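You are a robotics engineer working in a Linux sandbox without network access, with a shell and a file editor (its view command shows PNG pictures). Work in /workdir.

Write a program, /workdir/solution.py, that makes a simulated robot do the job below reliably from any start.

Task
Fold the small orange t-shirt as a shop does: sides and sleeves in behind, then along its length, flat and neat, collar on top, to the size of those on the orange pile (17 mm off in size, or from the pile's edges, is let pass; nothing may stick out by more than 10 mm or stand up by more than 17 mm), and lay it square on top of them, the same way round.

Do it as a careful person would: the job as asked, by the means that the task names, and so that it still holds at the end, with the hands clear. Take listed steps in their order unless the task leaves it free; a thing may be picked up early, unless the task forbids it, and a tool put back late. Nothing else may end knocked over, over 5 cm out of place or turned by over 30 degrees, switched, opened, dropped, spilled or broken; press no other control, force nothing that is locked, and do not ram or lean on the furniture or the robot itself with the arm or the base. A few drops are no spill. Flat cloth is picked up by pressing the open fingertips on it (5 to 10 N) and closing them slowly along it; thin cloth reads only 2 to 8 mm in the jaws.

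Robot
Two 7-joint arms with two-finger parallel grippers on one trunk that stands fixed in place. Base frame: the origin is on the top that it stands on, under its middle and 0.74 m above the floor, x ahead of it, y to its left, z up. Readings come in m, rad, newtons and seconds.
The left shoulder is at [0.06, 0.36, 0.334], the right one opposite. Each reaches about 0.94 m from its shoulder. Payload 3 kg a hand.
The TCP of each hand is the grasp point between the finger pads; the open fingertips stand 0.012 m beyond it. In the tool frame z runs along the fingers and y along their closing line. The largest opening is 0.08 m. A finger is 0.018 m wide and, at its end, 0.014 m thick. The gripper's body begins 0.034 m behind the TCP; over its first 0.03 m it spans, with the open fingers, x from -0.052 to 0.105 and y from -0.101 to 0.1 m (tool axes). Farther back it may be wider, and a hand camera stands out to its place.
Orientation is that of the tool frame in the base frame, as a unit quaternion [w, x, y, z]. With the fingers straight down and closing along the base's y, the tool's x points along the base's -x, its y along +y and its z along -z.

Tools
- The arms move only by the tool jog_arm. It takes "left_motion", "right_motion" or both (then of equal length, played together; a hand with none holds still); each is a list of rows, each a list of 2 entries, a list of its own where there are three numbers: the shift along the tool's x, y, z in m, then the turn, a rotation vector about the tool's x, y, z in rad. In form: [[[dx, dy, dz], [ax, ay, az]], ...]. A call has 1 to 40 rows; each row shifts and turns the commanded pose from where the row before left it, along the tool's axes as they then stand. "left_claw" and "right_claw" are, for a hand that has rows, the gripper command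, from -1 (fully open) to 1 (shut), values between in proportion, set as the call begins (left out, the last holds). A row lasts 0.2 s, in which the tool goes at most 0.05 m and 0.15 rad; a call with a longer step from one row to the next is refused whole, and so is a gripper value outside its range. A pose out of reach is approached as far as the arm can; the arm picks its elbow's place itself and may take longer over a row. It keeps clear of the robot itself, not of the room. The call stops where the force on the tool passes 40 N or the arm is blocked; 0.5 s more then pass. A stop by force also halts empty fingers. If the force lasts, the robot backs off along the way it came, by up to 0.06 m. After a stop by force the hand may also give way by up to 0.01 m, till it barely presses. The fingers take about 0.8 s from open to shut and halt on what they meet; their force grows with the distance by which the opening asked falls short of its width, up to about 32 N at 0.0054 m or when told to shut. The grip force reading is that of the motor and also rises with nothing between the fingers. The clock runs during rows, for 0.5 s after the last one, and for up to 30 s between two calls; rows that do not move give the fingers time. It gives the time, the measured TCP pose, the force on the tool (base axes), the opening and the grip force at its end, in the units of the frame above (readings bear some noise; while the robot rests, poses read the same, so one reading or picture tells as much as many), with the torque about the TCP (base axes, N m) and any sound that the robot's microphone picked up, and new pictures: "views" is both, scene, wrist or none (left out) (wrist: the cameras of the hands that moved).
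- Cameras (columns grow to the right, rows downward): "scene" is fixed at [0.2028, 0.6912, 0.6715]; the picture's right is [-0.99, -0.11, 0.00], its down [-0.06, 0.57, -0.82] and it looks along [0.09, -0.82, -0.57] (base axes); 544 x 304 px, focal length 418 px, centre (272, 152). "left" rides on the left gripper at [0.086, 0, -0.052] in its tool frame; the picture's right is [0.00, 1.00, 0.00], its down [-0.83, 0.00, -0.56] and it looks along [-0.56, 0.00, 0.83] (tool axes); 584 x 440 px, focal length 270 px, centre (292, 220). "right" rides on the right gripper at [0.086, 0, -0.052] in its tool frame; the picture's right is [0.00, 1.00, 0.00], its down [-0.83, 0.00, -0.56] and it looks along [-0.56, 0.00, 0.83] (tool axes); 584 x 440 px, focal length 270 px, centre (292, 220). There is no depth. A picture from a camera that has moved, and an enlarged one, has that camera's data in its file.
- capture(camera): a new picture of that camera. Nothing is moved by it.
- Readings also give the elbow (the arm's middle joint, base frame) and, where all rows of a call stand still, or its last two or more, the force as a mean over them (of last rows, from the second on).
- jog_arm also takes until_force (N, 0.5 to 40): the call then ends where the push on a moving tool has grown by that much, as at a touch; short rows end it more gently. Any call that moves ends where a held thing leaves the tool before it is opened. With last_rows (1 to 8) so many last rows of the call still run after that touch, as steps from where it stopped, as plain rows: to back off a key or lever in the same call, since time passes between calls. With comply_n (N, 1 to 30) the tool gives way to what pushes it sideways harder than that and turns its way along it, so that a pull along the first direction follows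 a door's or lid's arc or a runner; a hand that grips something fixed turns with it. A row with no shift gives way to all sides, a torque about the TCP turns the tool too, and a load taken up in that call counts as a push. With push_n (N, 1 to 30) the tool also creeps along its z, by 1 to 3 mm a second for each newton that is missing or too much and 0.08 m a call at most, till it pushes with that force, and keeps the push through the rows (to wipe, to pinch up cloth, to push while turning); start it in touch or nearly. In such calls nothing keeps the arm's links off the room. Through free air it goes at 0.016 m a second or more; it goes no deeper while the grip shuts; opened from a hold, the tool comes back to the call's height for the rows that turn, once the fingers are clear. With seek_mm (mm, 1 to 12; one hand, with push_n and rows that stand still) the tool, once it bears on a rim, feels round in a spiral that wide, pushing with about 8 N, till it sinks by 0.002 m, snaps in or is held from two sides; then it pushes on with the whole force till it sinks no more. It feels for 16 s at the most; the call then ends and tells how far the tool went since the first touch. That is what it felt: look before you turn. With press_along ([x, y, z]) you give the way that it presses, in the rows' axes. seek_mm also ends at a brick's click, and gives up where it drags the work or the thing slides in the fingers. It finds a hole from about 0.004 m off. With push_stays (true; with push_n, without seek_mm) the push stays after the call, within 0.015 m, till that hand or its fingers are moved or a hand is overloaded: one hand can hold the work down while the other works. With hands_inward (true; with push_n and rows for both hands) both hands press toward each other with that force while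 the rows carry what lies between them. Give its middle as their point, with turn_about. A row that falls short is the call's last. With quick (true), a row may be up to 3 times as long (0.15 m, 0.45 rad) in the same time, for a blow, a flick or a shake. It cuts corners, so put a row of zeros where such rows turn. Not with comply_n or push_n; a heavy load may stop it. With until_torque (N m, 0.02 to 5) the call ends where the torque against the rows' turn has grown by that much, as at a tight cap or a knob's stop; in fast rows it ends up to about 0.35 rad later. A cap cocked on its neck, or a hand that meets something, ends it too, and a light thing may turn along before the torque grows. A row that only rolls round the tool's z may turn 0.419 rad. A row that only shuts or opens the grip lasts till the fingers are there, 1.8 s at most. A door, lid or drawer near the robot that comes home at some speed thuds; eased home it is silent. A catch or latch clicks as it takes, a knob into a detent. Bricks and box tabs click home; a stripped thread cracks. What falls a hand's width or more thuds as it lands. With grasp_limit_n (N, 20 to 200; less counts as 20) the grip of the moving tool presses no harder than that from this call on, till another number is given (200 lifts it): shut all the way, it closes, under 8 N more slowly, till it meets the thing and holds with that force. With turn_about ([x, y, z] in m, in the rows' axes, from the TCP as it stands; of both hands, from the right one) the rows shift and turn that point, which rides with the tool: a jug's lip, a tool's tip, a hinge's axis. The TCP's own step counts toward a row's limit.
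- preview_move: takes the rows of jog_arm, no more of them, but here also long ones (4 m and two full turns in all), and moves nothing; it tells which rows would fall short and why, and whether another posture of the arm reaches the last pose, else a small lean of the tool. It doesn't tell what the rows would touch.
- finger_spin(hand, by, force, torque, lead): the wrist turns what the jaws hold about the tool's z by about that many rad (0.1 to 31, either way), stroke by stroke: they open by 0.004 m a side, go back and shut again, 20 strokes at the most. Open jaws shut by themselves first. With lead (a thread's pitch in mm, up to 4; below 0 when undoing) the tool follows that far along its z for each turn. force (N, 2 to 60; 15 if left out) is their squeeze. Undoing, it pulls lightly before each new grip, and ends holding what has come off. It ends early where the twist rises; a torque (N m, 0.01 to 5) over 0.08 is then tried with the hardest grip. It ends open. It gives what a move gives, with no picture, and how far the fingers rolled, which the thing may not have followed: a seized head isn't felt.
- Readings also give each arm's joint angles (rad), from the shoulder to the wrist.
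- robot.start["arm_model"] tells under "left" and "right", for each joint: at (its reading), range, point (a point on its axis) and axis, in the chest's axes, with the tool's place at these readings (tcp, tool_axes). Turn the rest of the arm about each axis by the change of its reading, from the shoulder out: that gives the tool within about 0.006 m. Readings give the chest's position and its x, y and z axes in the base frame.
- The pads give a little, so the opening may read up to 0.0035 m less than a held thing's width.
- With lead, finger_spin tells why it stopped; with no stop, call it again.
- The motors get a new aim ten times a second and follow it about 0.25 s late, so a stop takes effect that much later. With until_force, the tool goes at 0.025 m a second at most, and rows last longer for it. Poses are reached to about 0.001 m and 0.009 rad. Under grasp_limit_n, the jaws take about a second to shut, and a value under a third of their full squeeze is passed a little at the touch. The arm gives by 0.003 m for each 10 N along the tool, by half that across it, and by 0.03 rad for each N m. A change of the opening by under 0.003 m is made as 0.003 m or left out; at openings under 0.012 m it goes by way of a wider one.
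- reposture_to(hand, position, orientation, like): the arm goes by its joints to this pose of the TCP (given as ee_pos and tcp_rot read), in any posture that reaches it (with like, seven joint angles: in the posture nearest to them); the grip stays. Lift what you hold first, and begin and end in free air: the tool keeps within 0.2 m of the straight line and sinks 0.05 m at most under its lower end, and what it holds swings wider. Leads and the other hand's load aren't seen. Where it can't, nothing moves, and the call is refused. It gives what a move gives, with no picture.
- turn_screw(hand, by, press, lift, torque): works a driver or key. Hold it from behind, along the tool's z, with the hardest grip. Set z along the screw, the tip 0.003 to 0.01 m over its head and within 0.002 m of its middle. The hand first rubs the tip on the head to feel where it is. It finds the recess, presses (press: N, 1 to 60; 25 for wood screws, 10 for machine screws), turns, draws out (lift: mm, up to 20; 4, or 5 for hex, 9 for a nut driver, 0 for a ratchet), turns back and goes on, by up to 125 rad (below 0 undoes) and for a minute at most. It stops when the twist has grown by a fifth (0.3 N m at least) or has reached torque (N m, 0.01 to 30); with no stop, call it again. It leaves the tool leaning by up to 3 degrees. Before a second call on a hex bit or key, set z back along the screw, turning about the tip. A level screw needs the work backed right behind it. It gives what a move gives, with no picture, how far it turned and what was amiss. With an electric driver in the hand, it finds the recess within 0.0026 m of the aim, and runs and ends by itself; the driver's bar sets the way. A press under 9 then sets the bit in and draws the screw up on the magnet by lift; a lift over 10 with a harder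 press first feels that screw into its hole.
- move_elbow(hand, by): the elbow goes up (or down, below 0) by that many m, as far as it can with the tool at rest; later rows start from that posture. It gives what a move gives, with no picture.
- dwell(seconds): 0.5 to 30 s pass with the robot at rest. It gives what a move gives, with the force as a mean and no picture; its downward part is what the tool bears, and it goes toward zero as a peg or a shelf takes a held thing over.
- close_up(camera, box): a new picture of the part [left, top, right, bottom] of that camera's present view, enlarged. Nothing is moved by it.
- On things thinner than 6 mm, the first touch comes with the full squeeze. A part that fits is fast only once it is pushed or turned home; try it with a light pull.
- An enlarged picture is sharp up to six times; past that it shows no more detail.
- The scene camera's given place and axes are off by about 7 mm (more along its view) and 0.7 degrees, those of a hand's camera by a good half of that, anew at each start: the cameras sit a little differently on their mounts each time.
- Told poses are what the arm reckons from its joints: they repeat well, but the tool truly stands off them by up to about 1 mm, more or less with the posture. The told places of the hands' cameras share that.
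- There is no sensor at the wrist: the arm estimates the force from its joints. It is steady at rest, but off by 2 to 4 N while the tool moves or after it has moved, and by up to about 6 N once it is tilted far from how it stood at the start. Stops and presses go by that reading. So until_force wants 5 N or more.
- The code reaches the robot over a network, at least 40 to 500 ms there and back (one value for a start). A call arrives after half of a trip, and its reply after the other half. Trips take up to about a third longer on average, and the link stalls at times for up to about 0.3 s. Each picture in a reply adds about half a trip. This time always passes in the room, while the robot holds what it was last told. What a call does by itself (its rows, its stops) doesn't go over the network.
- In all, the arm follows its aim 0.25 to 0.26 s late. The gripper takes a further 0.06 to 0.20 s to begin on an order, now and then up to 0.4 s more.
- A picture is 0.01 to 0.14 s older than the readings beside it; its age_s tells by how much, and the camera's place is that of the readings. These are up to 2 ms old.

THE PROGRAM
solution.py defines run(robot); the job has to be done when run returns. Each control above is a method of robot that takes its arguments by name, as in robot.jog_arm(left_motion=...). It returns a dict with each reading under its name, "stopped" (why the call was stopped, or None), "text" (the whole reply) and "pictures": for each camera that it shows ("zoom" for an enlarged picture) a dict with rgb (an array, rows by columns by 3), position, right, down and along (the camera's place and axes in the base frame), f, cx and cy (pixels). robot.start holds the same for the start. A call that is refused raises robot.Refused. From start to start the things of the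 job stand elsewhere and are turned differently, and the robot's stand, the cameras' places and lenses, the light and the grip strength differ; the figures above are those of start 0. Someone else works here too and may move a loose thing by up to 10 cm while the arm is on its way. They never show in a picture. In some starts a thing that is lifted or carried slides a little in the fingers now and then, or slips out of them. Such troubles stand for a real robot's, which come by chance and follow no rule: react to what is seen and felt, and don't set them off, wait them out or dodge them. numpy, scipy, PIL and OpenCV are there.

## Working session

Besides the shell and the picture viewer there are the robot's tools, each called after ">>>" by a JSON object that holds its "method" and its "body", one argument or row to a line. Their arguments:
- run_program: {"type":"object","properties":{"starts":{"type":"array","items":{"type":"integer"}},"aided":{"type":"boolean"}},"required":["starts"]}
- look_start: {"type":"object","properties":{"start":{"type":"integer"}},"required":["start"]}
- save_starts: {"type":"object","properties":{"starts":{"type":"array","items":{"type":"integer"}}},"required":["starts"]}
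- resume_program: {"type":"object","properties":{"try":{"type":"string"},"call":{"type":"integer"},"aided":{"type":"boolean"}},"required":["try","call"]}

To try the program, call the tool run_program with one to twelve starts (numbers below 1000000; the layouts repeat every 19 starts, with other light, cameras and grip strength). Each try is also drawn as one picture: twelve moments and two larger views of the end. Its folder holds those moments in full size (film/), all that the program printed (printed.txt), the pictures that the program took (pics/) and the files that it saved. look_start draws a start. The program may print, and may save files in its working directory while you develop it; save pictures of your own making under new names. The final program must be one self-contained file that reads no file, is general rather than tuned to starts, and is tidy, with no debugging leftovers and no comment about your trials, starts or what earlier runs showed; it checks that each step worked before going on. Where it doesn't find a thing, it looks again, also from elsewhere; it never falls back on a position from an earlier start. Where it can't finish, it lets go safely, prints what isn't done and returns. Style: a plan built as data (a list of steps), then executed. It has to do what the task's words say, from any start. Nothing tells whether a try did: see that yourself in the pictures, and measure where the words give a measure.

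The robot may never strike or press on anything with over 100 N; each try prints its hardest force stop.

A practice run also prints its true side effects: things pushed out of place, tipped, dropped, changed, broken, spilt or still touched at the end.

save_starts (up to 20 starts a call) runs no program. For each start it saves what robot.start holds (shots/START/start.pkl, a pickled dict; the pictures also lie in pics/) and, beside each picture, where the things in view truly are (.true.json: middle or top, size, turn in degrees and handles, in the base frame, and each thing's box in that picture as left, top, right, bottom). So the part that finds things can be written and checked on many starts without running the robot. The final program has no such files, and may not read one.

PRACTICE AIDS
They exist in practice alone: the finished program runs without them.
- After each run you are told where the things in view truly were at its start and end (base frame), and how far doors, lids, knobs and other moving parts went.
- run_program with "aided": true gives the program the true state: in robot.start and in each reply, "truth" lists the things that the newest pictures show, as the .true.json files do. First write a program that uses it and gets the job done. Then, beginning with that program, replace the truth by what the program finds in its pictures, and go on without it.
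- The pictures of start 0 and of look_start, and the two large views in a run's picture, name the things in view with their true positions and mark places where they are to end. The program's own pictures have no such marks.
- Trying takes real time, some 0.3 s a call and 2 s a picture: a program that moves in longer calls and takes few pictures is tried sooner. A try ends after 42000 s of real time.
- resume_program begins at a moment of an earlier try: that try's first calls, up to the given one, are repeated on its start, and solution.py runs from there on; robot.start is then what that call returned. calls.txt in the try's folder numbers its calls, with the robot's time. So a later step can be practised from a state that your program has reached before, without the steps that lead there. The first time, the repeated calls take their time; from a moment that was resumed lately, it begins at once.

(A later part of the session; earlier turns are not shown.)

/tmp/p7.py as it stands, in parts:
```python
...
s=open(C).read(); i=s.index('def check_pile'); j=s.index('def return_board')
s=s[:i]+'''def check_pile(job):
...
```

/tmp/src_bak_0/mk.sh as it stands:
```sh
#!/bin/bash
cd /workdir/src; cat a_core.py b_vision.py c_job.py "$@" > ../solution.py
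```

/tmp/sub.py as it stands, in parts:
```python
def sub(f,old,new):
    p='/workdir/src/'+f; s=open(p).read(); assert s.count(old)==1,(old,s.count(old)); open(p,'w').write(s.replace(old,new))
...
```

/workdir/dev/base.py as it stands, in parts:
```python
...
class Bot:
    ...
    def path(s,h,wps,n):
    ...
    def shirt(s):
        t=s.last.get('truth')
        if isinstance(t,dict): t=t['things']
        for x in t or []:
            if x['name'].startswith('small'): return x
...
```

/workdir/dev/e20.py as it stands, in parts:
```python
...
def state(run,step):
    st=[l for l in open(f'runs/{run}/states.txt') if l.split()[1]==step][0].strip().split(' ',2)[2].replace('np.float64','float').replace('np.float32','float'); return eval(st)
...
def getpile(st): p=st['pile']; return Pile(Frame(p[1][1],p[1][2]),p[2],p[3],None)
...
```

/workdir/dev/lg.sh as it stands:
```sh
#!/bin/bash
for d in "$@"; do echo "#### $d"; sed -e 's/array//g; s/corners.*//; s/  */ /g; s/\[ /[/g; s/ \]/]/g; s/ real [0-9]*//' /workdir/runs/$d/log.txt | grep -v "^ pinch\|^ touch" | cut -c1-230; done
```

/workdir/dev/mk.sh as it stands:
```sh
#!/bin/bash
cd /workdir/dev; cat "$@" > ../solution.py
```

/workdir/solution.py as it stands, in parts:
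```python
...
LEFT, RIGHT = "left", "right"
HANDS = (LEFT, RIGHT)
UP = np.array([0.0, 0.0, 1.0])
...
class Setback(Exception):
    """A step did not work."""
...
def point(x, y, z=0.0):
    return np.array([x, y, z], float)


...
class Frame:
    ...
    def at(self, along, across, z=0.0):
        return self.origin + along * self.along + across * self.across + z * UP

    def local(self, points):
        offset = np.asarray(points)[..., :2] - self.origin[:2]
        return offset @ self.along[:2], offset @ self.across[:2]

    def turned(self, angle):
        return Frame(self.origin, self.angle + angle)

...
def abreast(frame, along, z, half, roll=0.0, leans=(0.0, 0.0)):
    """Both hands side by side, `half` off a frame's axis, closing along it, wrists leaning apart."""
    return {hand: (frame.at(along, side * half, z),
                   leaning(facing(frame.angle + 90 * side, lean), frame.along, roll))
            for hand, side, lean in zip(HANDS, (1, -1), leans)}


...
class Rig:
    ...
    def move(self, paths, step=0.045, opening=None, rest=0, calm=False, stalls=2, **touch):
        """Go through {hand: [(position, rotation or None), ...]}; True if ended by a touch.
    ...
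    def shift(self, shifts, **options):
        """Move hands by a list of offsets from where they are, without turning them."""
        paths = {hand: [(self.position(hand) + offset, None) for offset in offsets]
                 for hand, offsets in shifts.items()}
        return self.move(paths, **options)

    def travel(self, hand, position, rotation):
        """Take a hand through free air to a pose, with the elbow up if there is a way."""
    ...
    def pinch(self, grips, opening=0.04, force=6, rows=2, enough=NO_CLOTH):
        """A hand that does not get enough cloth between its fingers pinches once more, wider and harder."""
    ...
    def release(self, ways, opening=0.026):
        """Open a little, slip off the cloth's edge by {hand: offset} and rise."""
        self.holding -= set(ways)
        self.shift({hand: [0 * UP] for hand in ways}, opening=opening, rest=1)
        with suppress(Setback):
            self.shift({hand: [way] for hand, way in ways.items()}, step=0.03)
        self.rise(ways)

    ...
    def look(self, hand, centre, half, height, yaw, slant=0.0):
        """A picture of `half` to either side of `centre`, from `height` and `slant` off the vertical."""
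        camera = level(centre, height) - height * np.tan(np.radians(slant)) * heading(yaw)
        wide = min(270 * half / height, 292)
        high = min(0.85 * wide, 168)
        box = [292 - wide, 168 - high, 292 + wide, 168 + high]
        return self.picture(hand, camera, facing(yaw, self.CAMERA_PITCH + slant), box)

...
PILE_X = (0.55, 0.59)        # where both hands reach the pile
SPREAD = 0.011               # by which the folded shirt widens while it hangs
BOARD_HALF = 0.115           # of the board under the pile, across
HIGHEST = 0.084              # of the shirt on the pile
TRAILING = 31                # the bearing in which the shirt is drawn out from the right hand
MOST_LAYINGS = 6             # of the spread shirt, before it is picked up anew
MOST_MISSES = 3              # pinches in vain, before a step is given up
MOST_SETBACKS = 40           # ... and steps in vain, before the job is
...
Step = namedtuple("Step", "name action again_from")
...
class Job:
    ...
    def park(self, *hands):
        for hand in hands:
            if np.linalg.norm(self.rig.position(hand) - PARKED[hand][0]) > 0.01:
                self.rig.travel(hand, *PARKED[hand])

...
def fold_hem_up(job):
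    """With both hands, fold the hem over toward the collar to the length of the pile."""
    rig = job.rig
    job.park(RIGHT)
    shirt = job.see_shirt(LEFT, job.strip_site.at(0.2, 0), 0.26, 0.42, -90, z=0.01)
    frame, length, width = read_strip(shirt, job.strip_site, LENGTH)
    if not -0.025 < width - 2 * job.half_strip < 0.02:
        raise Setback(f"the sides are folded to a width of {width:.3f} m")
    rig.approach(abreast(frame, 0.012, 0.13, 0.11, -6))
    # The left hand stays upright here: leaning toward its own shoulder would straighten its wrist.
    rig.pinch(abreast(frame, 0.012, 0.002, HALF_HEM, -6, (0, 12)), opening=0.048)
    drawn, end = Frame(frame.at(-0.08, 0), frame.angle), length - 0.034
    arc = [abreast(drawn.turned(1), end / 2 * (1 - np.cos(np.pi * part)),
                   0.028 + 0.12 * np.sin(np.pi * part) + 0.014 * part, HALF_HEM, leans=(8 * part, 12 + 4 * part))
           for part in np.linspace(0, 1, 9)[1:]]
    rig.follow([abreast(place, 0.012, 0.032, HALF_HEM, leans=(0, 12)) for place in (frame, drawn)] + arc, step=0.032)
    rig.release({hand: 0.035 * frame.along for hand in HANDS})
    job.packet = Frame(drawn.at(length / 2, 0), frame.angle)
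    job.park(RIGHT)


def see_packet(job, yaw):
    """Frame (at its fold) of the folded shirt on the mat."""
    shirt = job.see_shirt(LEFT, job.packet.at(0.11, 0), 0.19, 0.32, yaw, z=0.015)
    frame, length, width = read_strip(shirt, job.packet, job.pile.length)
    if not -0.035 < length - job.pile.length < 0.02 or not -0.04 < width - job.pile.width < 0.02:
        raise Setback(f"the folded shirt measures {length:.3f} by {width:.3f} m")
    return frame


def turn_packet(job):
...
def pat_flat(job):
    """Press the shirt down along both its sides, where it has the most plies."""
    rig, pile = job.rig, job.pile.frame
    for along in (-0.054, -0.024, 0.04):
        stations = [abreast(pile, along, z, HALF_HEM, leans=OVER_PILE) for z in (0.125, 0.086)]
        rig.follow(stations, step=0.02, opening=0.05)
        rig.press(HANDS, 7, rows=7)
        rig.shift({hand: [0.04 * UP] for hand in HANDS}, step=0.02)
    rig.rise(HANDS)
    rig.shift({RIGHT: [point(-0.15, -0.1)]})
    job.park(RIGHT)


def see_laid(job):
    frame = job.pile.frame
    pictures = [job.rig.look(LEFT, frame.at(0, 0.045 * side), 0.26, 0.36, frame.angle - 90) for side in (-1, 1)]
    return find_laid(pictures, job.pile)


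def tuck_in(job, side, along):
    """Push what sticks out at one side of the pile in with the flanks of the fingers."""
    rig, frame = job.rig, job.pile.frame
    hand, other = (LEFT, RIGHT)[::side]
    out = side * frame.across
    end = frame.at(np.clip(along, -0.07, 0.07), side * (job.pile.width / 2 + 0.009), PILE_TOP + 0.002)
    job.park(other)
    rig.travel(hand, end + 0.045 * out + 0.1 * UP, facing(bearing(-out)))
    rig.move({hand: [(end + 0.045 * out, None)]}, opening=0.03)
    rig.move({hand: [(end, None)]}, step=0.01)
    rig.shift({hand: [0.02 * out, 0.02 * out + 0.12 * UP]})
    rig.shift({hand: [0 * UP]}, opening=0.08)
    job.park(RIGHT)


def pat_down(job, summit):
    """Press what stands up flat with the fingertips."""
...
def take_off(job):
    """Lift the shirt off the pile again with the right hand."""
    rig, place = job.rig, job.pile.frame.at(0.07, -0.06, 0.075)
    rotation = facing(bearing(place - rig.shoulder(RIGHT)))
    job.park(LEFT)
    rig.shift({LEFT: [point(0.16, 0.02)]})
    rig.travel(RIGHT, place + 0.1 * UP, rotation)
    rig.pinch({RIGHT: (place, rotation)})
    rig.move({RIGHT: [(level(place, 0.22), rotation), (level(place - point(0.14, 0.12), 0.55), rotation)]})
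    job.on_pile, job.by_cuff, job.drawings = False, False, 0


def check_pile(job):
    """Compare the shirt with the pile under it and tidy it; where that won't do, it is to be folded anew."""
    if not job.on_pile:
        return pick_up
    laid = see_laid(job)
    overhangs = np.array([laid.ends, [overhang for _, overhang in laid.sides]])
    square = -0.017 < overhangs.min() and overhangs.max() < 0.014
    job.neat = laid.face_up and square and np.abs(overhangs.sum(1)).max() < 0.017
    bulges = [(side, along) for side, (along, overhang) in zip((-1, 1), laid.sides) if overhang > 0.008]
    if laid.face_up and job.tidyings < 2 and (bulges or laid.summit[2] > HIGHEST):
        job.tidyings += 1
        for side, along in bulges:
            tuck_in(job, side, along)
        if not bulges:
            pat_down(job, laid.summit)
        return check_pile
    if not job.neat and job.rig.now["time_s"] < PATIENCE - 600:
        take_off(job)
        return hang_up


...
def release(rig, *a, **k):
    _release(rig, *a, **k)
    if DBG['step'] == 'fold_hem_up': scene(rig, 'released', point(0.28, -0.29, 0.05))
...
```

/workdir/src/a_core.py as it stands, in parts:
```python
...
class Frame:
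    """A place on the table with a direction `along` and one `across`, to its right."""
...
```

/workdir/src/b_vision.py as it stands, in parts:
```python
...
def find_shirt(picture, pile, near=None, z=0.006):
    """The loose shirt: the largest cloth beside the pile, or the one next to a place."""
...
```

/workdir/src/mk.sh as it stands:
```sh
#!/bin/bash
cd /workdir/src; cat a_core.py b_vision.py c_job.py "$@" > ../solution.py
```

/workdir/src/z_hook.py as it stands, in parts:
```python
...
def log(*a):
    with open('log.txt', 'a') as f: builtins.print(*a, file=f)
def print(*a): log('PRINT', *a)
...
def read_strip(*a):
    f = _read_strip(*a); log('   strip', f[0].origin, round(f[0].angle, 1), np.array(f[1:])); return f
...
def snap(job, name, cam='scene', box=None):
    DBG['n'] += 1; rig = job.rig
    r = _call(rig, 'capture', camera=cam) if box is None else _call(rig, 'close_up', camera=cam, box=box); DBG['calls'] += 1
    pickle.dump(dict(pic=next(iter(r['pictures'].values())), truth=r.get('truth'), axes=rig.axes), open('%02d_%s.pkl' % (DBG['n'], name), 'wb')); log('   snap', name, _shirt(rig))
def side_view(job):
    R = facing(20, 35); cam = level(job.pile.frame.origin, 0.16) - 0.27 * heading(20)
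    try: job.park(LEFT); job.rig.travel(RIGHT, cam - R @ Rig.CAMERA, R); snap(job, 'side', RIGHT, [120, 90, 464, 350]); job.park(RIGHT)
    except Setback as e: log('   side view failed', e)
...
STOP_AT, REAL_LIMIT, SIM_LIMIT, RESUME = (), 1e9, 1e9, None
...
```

View /tmp/v.png

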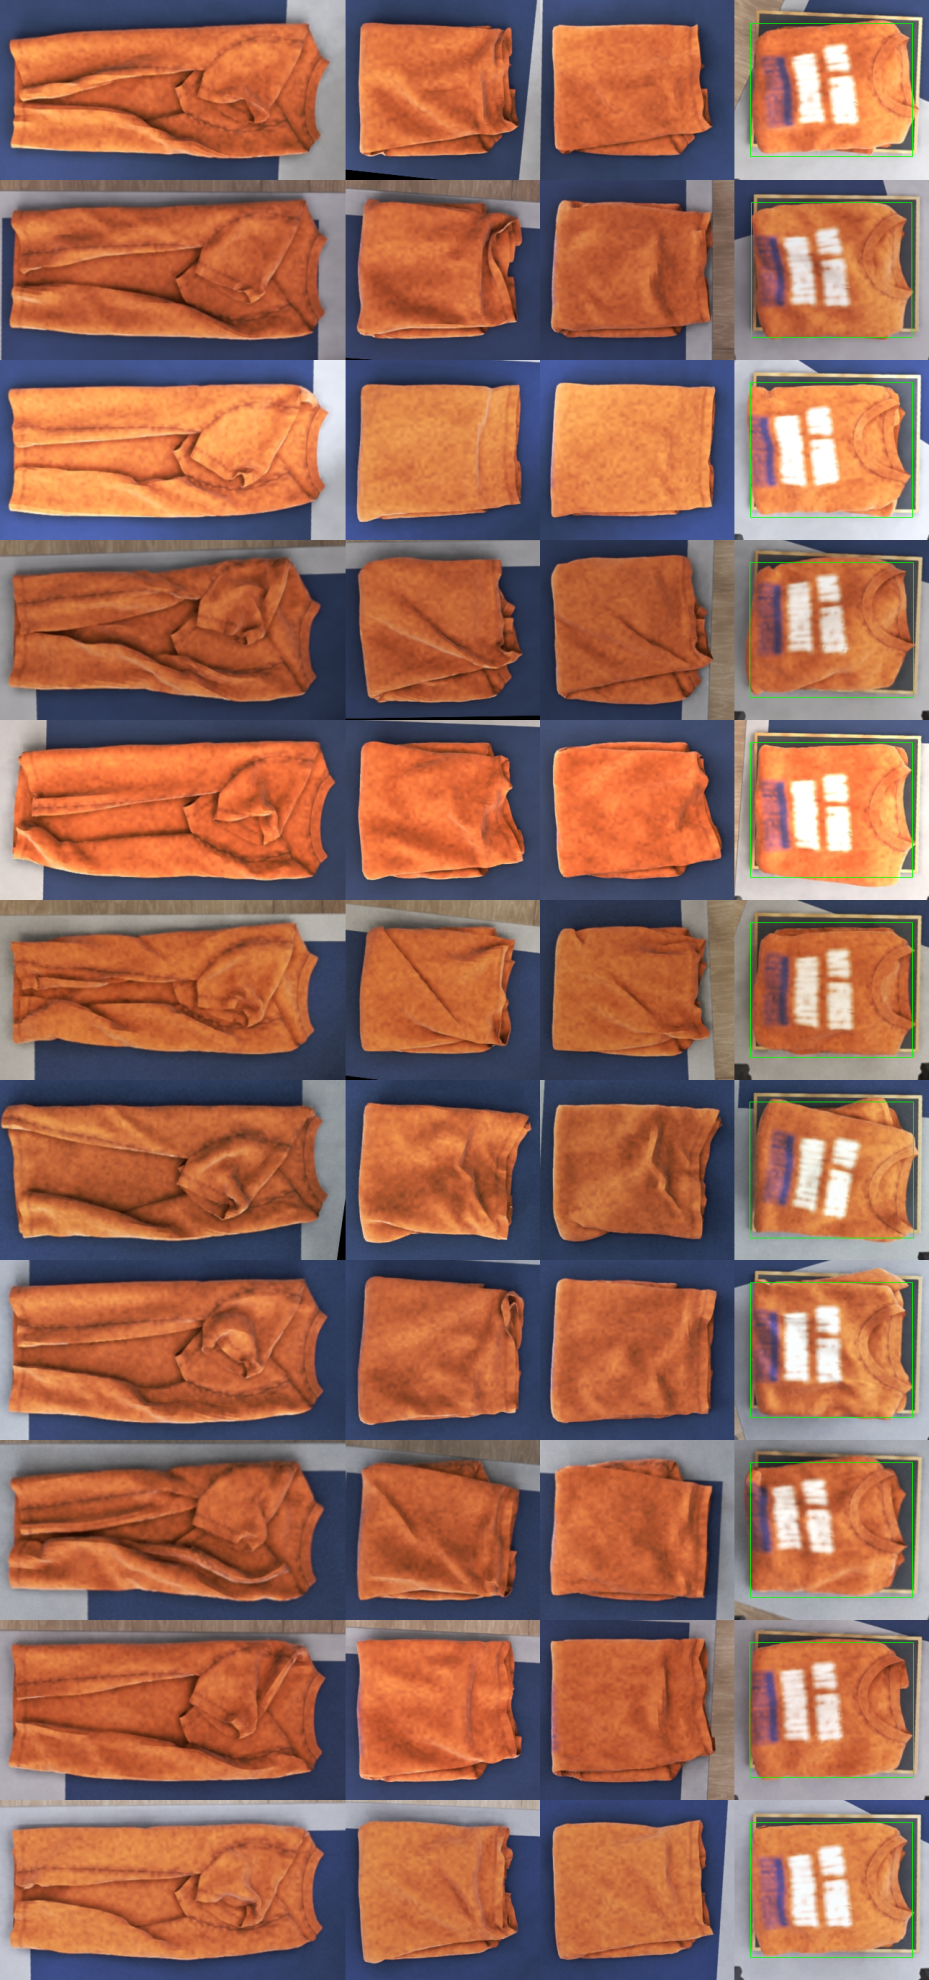

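```bash
cd /workdir; cp -r src /tmp/src_bak_11; cat /tmp/sub.py; python3 - <<'EOF'
exec(open('/tmp/sub.py').read())
sub(c,"SPREAD = 0.011 ","SPREAD = 0.014 ")
sub(c,"HIGHEST = 0.084              # of the shirt on the pile\n","HIGHEST = 0.081              # of the shirt on the pile, where it lies flat\n")
sub(c,"MOST_MISSES = 3 ","MOST_TIDYINGS = 3            # of the shirt on the pile\nMOST_MISSES = 3 ")
sub(c,"""    arc = [abreast(drawn.turned(1), end / 2 * (1 - np.cos(np.pi * part)),
                   0.028 + 0.12 * np.sin(np.pi * part) + 0.014 * part,""","""    arc = [abreast(drawn.turned(0.5), end / 2 * (1 - np.cos(np.pi * part)),
                   0.028 + 0.12 * np.sin(np.pi * part) + 0.024 * part,""")
sub(c,"""    rig.release({hand: 0.035 * frame.along for hand in HANDS})
""","""    rig.release({hand: 0.012 * frame.along + 0.008 * UP for hand in HANDS}, opening=0.07)
""")
sub(c,"""        raise Setback(f"the folded shirt measures {length:.3f} by {width:.3f} m")
""","""        raise Setback(f"the folded shirt measures {length:.3f} by {width:.3f} m")
    if np.ptp(frame.local(shirt.points)[1]) > job.pile.width + 0.03:
        raise Setback("its halves lie askew")
""")
sub(c,"""    frame = job.pile.frame
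    pictures = [job.rig.look(""","""    frame = job.pile.frame
    job.park(RIGHT)
    pictures = [job.rig.look(""")
sub(c,"""    rig.shift({RIGHT: [point(-0.15, -0.1)]})
    job.park(RIGHT)
""","""    rig.shift({RIGHT: [point(-0.15, -0.1)]})
""")
sub(c,"""    rig.move({hand: [(end, None)]}, step=0.01)
    rig.shift({hand: [0.02 * out, 0.02 * out + 0.12 * UP]})
    rig.shift({hand: [0 * UP]}, opening=0.08)
    job.park(RIGHT)
""","""    rig.move({hand: [(end, None), (end + 0.013 * UP, None), (end + 0.013 * UP - 0.008 * out, None)]}, step=0.01)
    rig.shift({hand: [0.03 * out, 0.03 * out + 0.11 * UP]})
    rig.shift({hand: [0 * UP]}, opening=0.08)
    job.park(RIGHT)
""")
sub(c,"""    rig, place = job.rig, job.pile.frame.at(0.07, -0.06, 0.075)""","""    rig, place = job.rig, job.pile.frame.at(0.06, -0.05, 0.058)""")
sub(c,"""    rig.shift({LEFT: [point(0.16, 0.02)]})
    rig.travel(RIGHT, place + 0.1 * UP, rotation)
    rig.pinch({RIGHT: (place, rotation)})
""","""    rig.travel(RIGHT, place + 0.11 * UP, rotation)
    rig.pinch({RIGHT: (place, rotation)}, 0.05, 7, rows=7)
""")
sub(c,"""    square = -0.017 < overhangs.min() and overhangs.max() < 0.014
    job.neat = laid.face_up and square and np.abs(overhangs.sum(1)).max() < 0.017
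    bulges = [(side, along) for side, (along, overhang) in zip((-1, 1), laid.sides) if overhang > 0.008]
    if laid.face_up and job.tidyings < 2 and (bulges or laid.summit[2] > HIGHEST):
        job.tidyings += 1
        for side, along in bulges:
            tuck_in(job, side, along)
        if not bulges:
            pat_down(job, laid.summit)
        return check_pile
""","""    square = -0.017 < overhangs.min() and overhangs.max() < 0.012 and np.abs(overhangs.sum(1)).max() < 0.017
    hump = laid.summit[2] - HIGHEST
    job.neat = laid.face_up and square and hump < 0.01
    bulges = [(side, along) for side, (along, overhang) in zip((-1, 1), laid.sides) if overhang > 0.007]
    if laid.face_up and job.tidyings < MOST_TIDYINGS and (bulges or hump > 0):
        job.tidyings += 1
        for side, along in bulges:
            tuck_in(job, side, along)
        if hump > 0:
            pat_down(job, laid.summit)
        return check_pile
""")
EOF
cat > src/t_e.py <<'EOF'

_let_go = let_go
def let_go(job):
    snap(job, 'fail')
    if job.rig.now['time_s'] > 650: raise StopIteration
    _let_go(job)
_take_off = take_off
def take_off(job):
    global STOP_AT, SIM_LIMIT
    log('TAKE OFF'); _take_off(job); snap(job, 'lifted'); STOP_AT = ('lay_flat',); SIM_LIMIT = job.rig.now['time_s'] + 150
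_check = check_pile
def check_pile(job):
    r = _check(job)
    if r is None:
        side_view(job); take_off(job); return hang_up
    return r
PLAN = [Step(s.name, *[check_pile if a is _check else a for a in s[1:]]) for s in PLAN]
SIM_LIMIT = 380
EOF
src/mk.sh z_hook.py; python3 dev/mock.py 5 2>&1 | tail -8; src/mk.sh z_hook.py t_e.py; python3 -m pyflakes solution.py | head
```

```text
def sub(f,old,new):
    p='/workdir/src/'+f; s=open(p).read(); assert s.count(old)==1,(old,s.count(old)); open(p,'w').write(s.replace(old,new))
c='c_job.py'
  board return_board left [ 0.444 -0.398  0.017] reach 0.664 [ 0.69  0.81 -0.03  1.72 -0.72  0.89 -0.81]
5 t=1613
    ('fold_hem_up', 'arms') (0.006, 93, [0.46, -0.36, 0.07], [0.57, 0.79, 0.11, 1.57, 0.15, 0.92, -1.79])
    ('turn_packet', 'arms') (0.002, 625, [0.28, -0.29, 0.08], [0.34, 0.37, 0.41, 2.4, -0.36, 0.43, -1.41])
    ('take_fold', 'arms') (-0.001, 128, [0.19, -0.13, 0.06], [1.21, 0.29, -0.05, 2.55, -0.29, 0.36, 0.66])
    ('lay_on_pile', 'arms') (-0.001, 131, [0.19, -0.14, 0.05], [1.12, 0.32, 0.02, 2.57, -0.23, 0.28, 0.57])
    ('pat_flat', 'arms') (0.015, 137, [0.56, -0.42, 0.12], [0.58, 0.88, 0.06, 1.31, 0.07, 0.78, -0.55])
      1 PRINT Not done: the shirt does not lie square on the pile.
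python3.13: No module named pyflakes
```

```bash
cd /workdir; python3 - <<'EOF'
exec(open('/tmp/sub.py').read())
sub(c,"""    rig.travel(RIGHT, place + 0.11 * UP, rotation)
""","""    rig.shift({LEFT: [point(0.16, 0.02)]})
    rig.travel(RIGHT, place + 0.11 * UP, rotation)
""")
import sys; sys.path.insert(0,'dev'); from e20 import *
for d in sorted(glob.glob('runs/058_*')+glob.glob('runs/057_*')):
    run=d[5:]
    try: st=state(run,'check_pile')
    except Exception: continue
    out=[]
    for name in ('turn_packet','take_fold'):
        s=state(run,name); P,_=pic(sorted(glob.glob(f'{d}/*{name}.pkl'))[0],s); g=Frame(s['packet'][1],s['packet'][2]); pile=getpile(s)
        sh=find_shirt(P,pile,g.at(0.11,0),0.015); fr,l,w=read_strip(sh,g,pile.length); out+=[l-pile.length,w-pile.width,np.ptp(fr.local(sh.points)[1])-pile.width]
    print(run,np.array(out),[l for l in open(d+'/log.txt') if ' laid ' in l][0][8:62])
EOF
src/mk.sh z_hook.py t_e.py
```

```text
057_start100 [-0.001 -0.01  -0.003 -0.006 -0.007 -0.003] [ 0.005 -0.009] [ 0.072  0.015 -0.021 -0.001] summit [
057_start101 [-0.008 -0.005  0.008 -0.013 -0.004  0.004] [ 0.011 -0.003] [ 0.041  0.009 -0.058  0.001] summit [
057_start103 [ 0.001 -0.007  0.002  0.    -0.005  0.001] [ 0.012 -0.009] [ 0.01   0.009 -0.007 -0.003] summit [
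057_start104 [-0.003 -0.003  0.001 -0.003  0.001  0.006] [ 0.013 -0.01 ] [0.038 0.019 0.045 0.003] summit [-0.0
057_start105 [-0.004  0.001  0.012 -0.     0.001  0.015] [0.008 0.002] [0.007 0.006 0.005 0.002] summit [0.014 
057_start106 [-0.003 -0.009 -0.001 -0.001 -0.006  0.004] [ 0.008 -0.003] [ 0.043  0.001  0.022 -0.004] summit [
057_start96 [-0.006  0.001  0.008 -0.009  0.005  0.007] [ 0.007 -0.006] [ 0.019  0.005 -0.044  0.002] summit [
057_start97 [-0.004 -0.01  -0.002 -0.005 -0.008 -0.006] [ 0.01  -0.008] [-0.072 -0.     0.055  0.01 ] summit [
057_start98 [-0.008  0.001  0.011 -0.009  0.002  0.008] [ 0.015 -0.01 ] [-0.018  0.001  0.006  0.005] summit [
057_start99 [-0.004 -0.     0.007 -0.006  0.001  0.007] [ 0.008 -0.004] [0.014 0.013 0.037 0.006] summit [-0.0
058_start100 [-0.009 -0.007 -0.    -0.012 -0.007 -0.004] [0.001 0.008] [ 0.059  0.004  0.034 -0.001] summit [-0
058_start102 [-0.002 -0.002  0.007 -0.006 -0.001  0.003] [0.002 0.001] [0.013 0.002 0.038 0.006] summit [0.024 
058_start104 [-0.003 -0.009 -0.003 -0.004 -0.008 -0.003] [ 0.007 -0.004] [-0.002 -0.002  0.067  0.001] summit [
058_start107 [-0.008  0.01   0.013 -0.011  0.016  0.021] [0.009 0.002] [ 0.011  0.01  -0.052 -0.002] summit [-0
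058_start108 [ 0.003 -0.001  0.003  0.005  0.     0.002] [-0.002  0.002] [ 0.015 -0.002  0.059  0.013] summit [
058_start109 [-0.013 -0.012 -0.01  -0.014 -0.011 -0.007] [0.002 0.006] [ 0.012 -0.005 -0.009  0.002] summit [0.
058_start111 [-0.    -0.011  0.005 -0.009 -0.009  0.002] [-0.003  0.   ] [0.011 0.007 0.068 0.007] summit [-0.0
058_start112 [ 0.     0.002  0.018 -0.005  0.002  0.011] [-0.002 -0.001] [0.06  0.02  0.025 0.001] summit [-0.0
058_start113 [-0.007  0.004  0.009 -0.01   0.005  0.01 ] [ 0.008 -0.009] [ 0.034  0.012  0.028 -0.   ] summit [
058_start95 [-0.004  0.007  0.011 -0.006  0.01   0.014] [ 0.003 -0.001] [ 0.001  0.007 -0.068  0.004] summit [
058_start99 [-0.008 -0.005  0.007 -0.01  -0.006  0.004] [0.002 0.001] [ 0.022  0.    -0.048 -0.003] summit [-0
```

>>> {"method": "run_program", "body": {
  "starts": [126,127,128,129,130,131,132,133,135,136,138,142],
  "aided": true
}}

```text
start 126: the program ran to its end; ended at 621 s after 298 calls; force stops 0; side effects: kt board was pushed out of place; picture: runs/062_start126/film.png
truly, at the start (base frame, m): small orange t-shirt middle [0.2, 0.043, 0.022], its own corners (two of the hem, then the upper outer ends) [[0.254, 0.033, 0.003], [0.193, 0.041, 0.002], [0.209, 0.113, 0.001], [0.168, -0.076, 0.002]], the middle of its top edge [0.142, 0.041, 0.002], 22% lying open; folded orange t-shirt middle [0.488, 0.31, 0.037], turned 55.0 degrees; folded orange t-shirt middle [0.471, 0.309, 0.016], turned 52.0 degrees; shirt board middle [0.481, 0.309, 0.003], turned 54.0 degrees
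truly, at the end (base frame, m): small orange t-shirt middle [0.29, 0.07, 0.02], its own corners (two of the hem, then the upper outer ends) [[0.244, 0.064, 0.045], [0.198, 0.072, 0.005], [0.275, 0.068, 0.028], [0.275, 0.123, 0.036]], the middle of its top edge [0.223, 0.063, 0.038], 19% lying open; folded orange t-shirt middle [0.559, 0.45, 0.037], turned 64.0 degrees; folded orange t-shirt middle [0.546, 0.449, 0.016], turned 62.0 degrees; shirt board middle [0.552, 0.448, 0.003], turned 63.0 degrees

start 127: the program ran to its end; ended at 604 s after 310 calls; force stops 0; side effects: kt board was pushed out of place; kt tee is still touched; picture: runs/062_start127/film.png
truly, at the start (base frame, m): small orange t-shirt middle [0.351, 0.061, 0.022], its own corners (two of the hem, then the upper outer ends) [[0.399, 0.032, 0.003], [0.344, 0.061, 0.002], [0.384, 0.123, 0.001], [0.28, -0.04, 0.002]], the middle of its top edge [0.296, 0.079, 0.002], 22% lying open; folded orange t-shirt middle [0.572, 0.166, 0.037], turned 45.0 degrees; folded orange t-shirt middle [0.563, 0.171, 0.016], turned 42.0 degrees; shirt board middle [0.565, 0.166, 0.003], turned 43.0 degrees
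truly, at the end (base frame, m): small orange t-shirt middle [0.452, 0.088, 0.016], its own corners (two of the hem, then the upper outer ends) [[0.6, 0.014, 0.041], [0.445, 0.0, 0.009], [0.367, 0.286, 0.115], [0.441, -0.119, 0.011]], the middle of its top edge [0.296, 0.091, 0.004], 52% lying open; folded orange t-shirt middle [0.678, 0.288, 0.016], turned 47.0 degrees; folded orange t-shirt middle [0.692, 0.285, 0.037], turned 50.0 degrees; shirt board middle [0.685, 0.285, 0.003], turned 49.0 degrees

start 128: the program ran to its end; ended at 599 s after 300 calls; force stops 0; side effects: kt board was pushed out of place; kt tee is still touched; picture: runs/062_start128/film.png
truly, at the start (base frame, m): small orange t-shirt middle [0.248, 0.156, 0.022], its own corners (two of the hem, then the upper outer ends) [[0.298, 0.132, 0.003], [0.241, 0.155, 0.002], [0.275, 0.22, 0.001], [0.187, 0.049, 0.002]], the middle of its top edge [0.192, 0.169, 0.002], 22% lying open; folded orange t-shirt middle [0.51, 0.29, 0.037], turned 60.0 degrees; folded orange t-shirt middle [0.494, 0.288, 0.016], turned 58.0 degrees; shirt board middle [0.503, 0.289, 0.003], turned 59.0 degrees
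truly, at the end (base frame, m): small orange t-shirt middle [0.379, -0.021, 0.031], its own corners (two of the hem, then the upper outer ends) [[0.342, -0.081, 0.015], [0.283, -0.158, 0.165], [0.435, -0.062, 0.005], [0.383, 0.174, 0.002]], the middle of its top edge [0.374, 0.064, 0.003], 30% lying open; folded orange t-shirt middle [0.583, 0.43, 0.037], turned 67.0 degrees; folded orange t-shirt middle [0.572, 0.43, 0.016], turned 64.0 degrees; shirt board middle [0.577, 0.428, 0.003], turned 66.0 degrees

start 129: the program ran to its end; ended at 665 s after 356 calls; force stops 0; side effects: kt tee is still touched; picture: runs/062_start129/film.png
truly, at the start (base frame, m): small orange t-shirt middle [0.289, 0.151, 0.022], its own corners (two of the hem, then the upper outer ends) [[0.342, 0.134, 0.003], [0.282, 0.149, 0.002], [0.307, 0.219, 0.001], [0.244, 0.036, 0.002]], the middle of its top edge [0.232, 0.156, 0.002], 22% lying open; folded orange t-shirt middle [0.561, 0.423, 0.037], turned 66.0 degrees; folded orange t-shirt middle [0.549, 0.423, 0.016], turned 63.0 degrees; shirt board middle [0.555, 0.421, 0.003], turned 65.0 degrees
truly, at the end (base frame, m): small orange t-shirt middle [0.49, 0.131, 0.087], its own corners (two of the hem, then the upper outer ends) [[0.463, 0.113, 0.34], [0.45, 0.044, 0.062], [0.523, 0.085, 0.01], [0.404, 0.214, 0.01]], the middle of its top edge [0.495, 0.139, 0.002], 22% lying open; folded orange t-shirt middle [0.567, 0.452, 0.037], turned 72.0 degrees; folded orange t-shirt middle [0.56, 0.454, 0.016], turned 70.0 degrees; shirt board middle [0.561, 0.449, 0.003], turned 71.0 degrees

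start 130: the program ran to its end; ended at 683 s after 325 calls; force stops 0; side effects: kt board was pushed out of place; kt tee is still touched; picture: runs/062_start130/film.png
truly, at the start (base frame, m): small orange t-shirt middle [0.389, 0.03, 0.022], its own corners (two of the hem, then the upper outer ends) [[0.445, 0.028, 0.003], [0.383, 0.026, 0.002], [0.387, 0.1, 0.001], [0.378, -0.093, 0.002]], the middle of its top edge [0.332, 0.019, 0.002], 22% lying open; folded orange t-shirt middle [0.645, 0.24, 0.037], turned 45.0 degrees; folded orange t-shirt middle [0.635, 0.245, 0.016], turned 43.0 degrees; shirt board middle [0.638, 0.24, 0.003], turned 44.0 degrees
truly, at the end (base frame, m): small orange t-shirt middle [0.465, 0.156, 0.023], its own corners (two of the hem, then the upper outer ends) [[0.585, -0.004, 0.028], [0.437, 0.127, 0.024], [0.367, 0.318, 0.013], [0.412, 0.026, 0.005]], the middle of its top edge [0.362, 0.267, 0.029], 36% lying open; folded orange t-shirt middle [0.673, 0.296, 0.016], turned 48.0 degrees; folded orange t-shirt middle [0.687, 0.293, 0.037], turned 52.0 degrees; shirt board middle [0.68, 0.293, 0.003], turned 50.0 degrees

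start 131: the program ran to its end; ended at 577 s after 288 calls; force stops 0; side effects: kt board was pushed out of place; kt tee is still touched; picture: runs/062_start131/film.png
truly, at the start (base frame, m): small orange t-shirt middle [0.276, 0.008, 0.022], its own corners (two of the hem, then the upper outer ends) [[0.331, -0.005, 0.003], [0.27, 0.006, 0.002], [0.288, 0.077, 0.001], [0.241, -0.11, 0.002]], the middle of its top edge [0.219, 0.008, 0.002], 22% lying open; folded orange t-shirt middle [0.623, 0.245, 0.037], turned 28.0 degrees; folded orange t-shirt middle [0.616, 0.251, 0.016], turned 25.0 degrees; shirt board middle [0.617, 0.247, 0.003], turned 27.0 degrees
truly, at the end (base frame, m): small orange t-shirt middle [0.47, 0.105, 0.02], its own corners (two of the hem, then the upper outer ends) [[0.448, 0.044, 0.005], [0.585, 0.022, 0.024], [0.462, -0.091, 0.004], [0.372, 0.288, 0.113]], the middle of its top edge [0.328, 0.118, 0.018], 50% lying open; folded orange t-shirt middle [0.693, 0.31, 0.016], turned 32.0 degrees; folded orange t-shirt middle [0.697, 0.299, 0.037], turned 36.0 degrees; shirt board middle [0.691, 0.303, 0.003], turned 34.0 degrees

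start 132: the program ran to its end; ended at 578 s after 309 calls; force stops 0; side effects: kt board was pushed out of place; picture: runs/062_start132/film.png
truly, at the start (base frame, m): small orange t-shirt middle [0.213, -0.051, 0.022], its own corners (two of the hem, then the upper outer ends) [[0.262, -0.078, 0.003], [0.206, -0.051, 0.002], [0.243, 0.012, 0.001], [0.147, -0.155, 0.002]], the middle of its top edge [0.157, -0.035, 0.002], 22% lying open; folded orange t-shirt middle [0.422, 0.192, 0.037], turned 57.0 degrees; folded orange t-shirt middle [0.406, 0.19, 0.016], turned 54.0 degrees; shirt board middle [0.415, 0.191, 0.003], turned 56.0 degrees
truly, at the end (base frame, m): small orange t-shirt middle [0.465, 0.104, 0.011], its own corners (two of the hem, then the upper outer ends) [[0.549, 0.097, 0.002], [0.582, 0.062, 0.045], [0.439, -0.117, 0.009], [0.36, 0.209, 0.039]], the middle of its top edge [0.293, 0.096, 0.002], 60% lying open; folded orange t-shirt middle [0.552, 0.411, 0.037], turned 62.0 degrees; folded orange t-shirt middle [0.538, 0.41, 0.016], turned 59.0 degrees; shirt board middle [0.546, 0.409, 0.003], turned 61.0 degrees

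start 133: the program ran to its end; ended at 666 s after 329 calls; force stops 0; side effects: kt board was pushed out of place; kt tee is still touched; picture: runs/062_start133/film.png
truly, at the start (base frame, m): small orange t-shirt middle [0.178, 0.033, 0.022], its own corners (two of the hem, then the upper outer ends) [[0.227, 0.007, 0.003], [0.171, 0.033, 0.002], [0.208, 0.097, 0.001], [0.114, -0.072, 0.002]], the middle of its top edge [0.122, 0.048, 0.002], 22% lying open; folded orange t-shirt middle [0.448, 0.304, 0.037], turned 57.0 degrees; folded orange t-shirt middle [0.432, 0.303, 0.016], turned 54.0 degrees; shirt board middle [0.441, 0.303, 0.003], turned 55.0 degrees
truly, at the end (base frame, m): small orange t-shirt middle [0.475, 0.162, 0.021], its own corners (two of the hem, then the upper outer ends) [[0.628, 0.08, -0.044], [0.547, 0.041, -0.024], [0.405, 0.135, 0.007], [0.369, 0.15, 0.019]], the middle of its top edge [0.38, 0.255, 0.048], 27% lying open; folded orange t-shirt middle [0.529, 0.475, 0.037], turned 68.0 degrees; folded orange t-shirt middle [0.517, 0.478, 0.016], turned 63.0 degrees; shirt board middle [0.522, 0.476, 0.003], turned 65.0 degrees

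start 135: the program ran to its end; ended at 630 s after 271 calls; force stops 1, the hardest at 47 N; side effects: none; picture: runs/062_start135/film.png
truly, at the start (base frame, m): small orange t-shirt middle [0.333, 0.108, 0.022], its own corners (two of the hem, then the upper outer ends) [[0.388, 0.105, 0.003], [0.326, 0.104, 0.002], [0.332, 0.178, 0.001], [0.319, -0.015, 0.001]], the middle of its top edge [0.276, 0.097, 0.002], 22% lying open; folded orange t-shirt middle [0.67, 0.362, 0.037], turned 23.0 degrees; folded orange t-shirt middle [0.661, 0.366, 0.016], turned 20.0 degrees; shirt board middle [0.664, 0.365, 0.003], turned 22.0 degrees
truly, at the end (base frame, m): small orange t-shirt middle [0.361, -0.012, 0.019], its own corners (two of the hem, then the upper outer ends) [[0.222, -0.083, 0.005], [0.342, -0.068, 0.027], [0.391, 0.195, 0.009], [0.325, -0.014, 0.001]], the middle of its top edge [0.45, 0.031, 0.002], 33% lying open; folded orange t-shirt middle [0.652, 0.361, 0.037], turned 28.0 degrees; folded orange t-shirt middle [0.644, 0.367, 0.016], turned 25.0 degrees; shirt board middle [0.645, 0.363, 0.003], turned 26.0 degrees

start 136: the program ran to its end; ended at 626 s after 287 calls; force stops 0; side effects: kt board was pushed out of place; picture: runs/062_start136/film.png
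truly, at the start (base frame, m): small orange t-shirt middle [0.41, 0.063, 0.022], its own corners (two of the hem, then the upper outer ends) [[0.465, 0.068, 0.003], [0.404, 0.059, 0.002], [0.401, 0.133, 0.001], [0.411, -0.06, 0.002]], the middle of its top edge [0.355, 0.046, 0.002], 21% lying open; folded orange t-shirt middle [0.593, 0.224, 0.037], turned 37.0 degrees; folded orange t-shirt middle [0.588, 0.234, 0.016], turned 35.0 degrees; shirt board middle [0.586, 0.225, 0.003], turned 36.0 degrees
truly, at the end (base frame, m): small orange t-shirt middle [0.486, 0.096, 0.013], its own corners (two of the hem, then the upper outer ends) [[0.282, 0.034, 0.002], [0.516, -0.134, 0.004], [0.609, -0.008, 0.016], [0.335, 0.215, 0.041]], the middle of its top edge [0.532, 0.16, 0.002], 62% lying open

start 138: the program ran to its end; ended at 608 s after 299 calls; force stops 0; side effects: none; picture: runs/062_start138/film.png
truly, at the start (base frame, m): small orange t-shirt middle [0.418, 0.038, 0.022], its own corners (two of the hem, then the upper outer ends) [[0.462, 0.005, 0.003], [0.41, 0.039, 0.002], [0.456, 0.097, 0.001], [0.338, -0.055, 0.002]], the middle of its top edge [0.365, 0.062, 0.002], 22% lying open; folded orange t-shirt middle [0.731, 0.303, 0.037], turned 66.0 degrees; folded orange t-shirt middle [0.719, 0.302, 0.016], turned 63.0 degrees; shirt board middle [0.724, 0.301, 0.003], turned 64.0 degrees
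truly, at the end (base frame, m): small orange t-shirt middle [0.469, 0.116, 0.011], its own corners (two of the hem, then the upper outer ends) [[0.598, -0.012, 0.021], [0.452, -0.015, 0.009], [0.341, 0.183, 0.023], [0.429, -0.052, 0.006]], the middle of its top edge [0.348, 0.195, 0.002], 45% lying open

start 142: the program ran to its end; ended at 723 s after 370 calls; force stops 0; side effects: kt board was pushed out of place; kt tee is still touched; picture: runs/062_start142/film.png
truly, at the start (base frame, m): small orange t-shirt middle [0.322, 0.066, 0.022], its own corners (two of the hem, then the upper outer ends) [[0.364, 0.03, 0.003], [0.315, 0.067, 0.002], [0.364, 0.122, 0.001], [0.236, -0.023, 0.002]], the middle of its top edge [0.27, 0.093, 0.002], 22% lying open; folded orange t-shirt middle [0.589, 0.31, 0.037], turned 74.0 degrees; folded orange t-shirt middle [0.582, 0.311, 0.016], turned 71.0 degrees; shirt board middle [0.583, 0.307, 0.003], turned 73.0 degrees
truly, at the end (base frame, m): small orange t-shirt middle [0.482, 0.125, 0.026], its own corners (two of the hem, then the upper outer ends) [[0.371, 0.026, 0.005], [0.456, 0.04, 0.005], [0.552, 0.04, 0.001], [0.379, 0.294, 0.109]], the middle of its top edge [0.448, 0.147, 0.002], 32% lying open; folded orange t-shirt middle [0.598, 0.421, 0.016], turned 77.0 degrees; folded orange t-shirt middle [0.606, 0.42, 0.037], turned 81.0 degrees; shirt board middle [0.598, 0.418, 0.003], turned 79.0 degrees
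```

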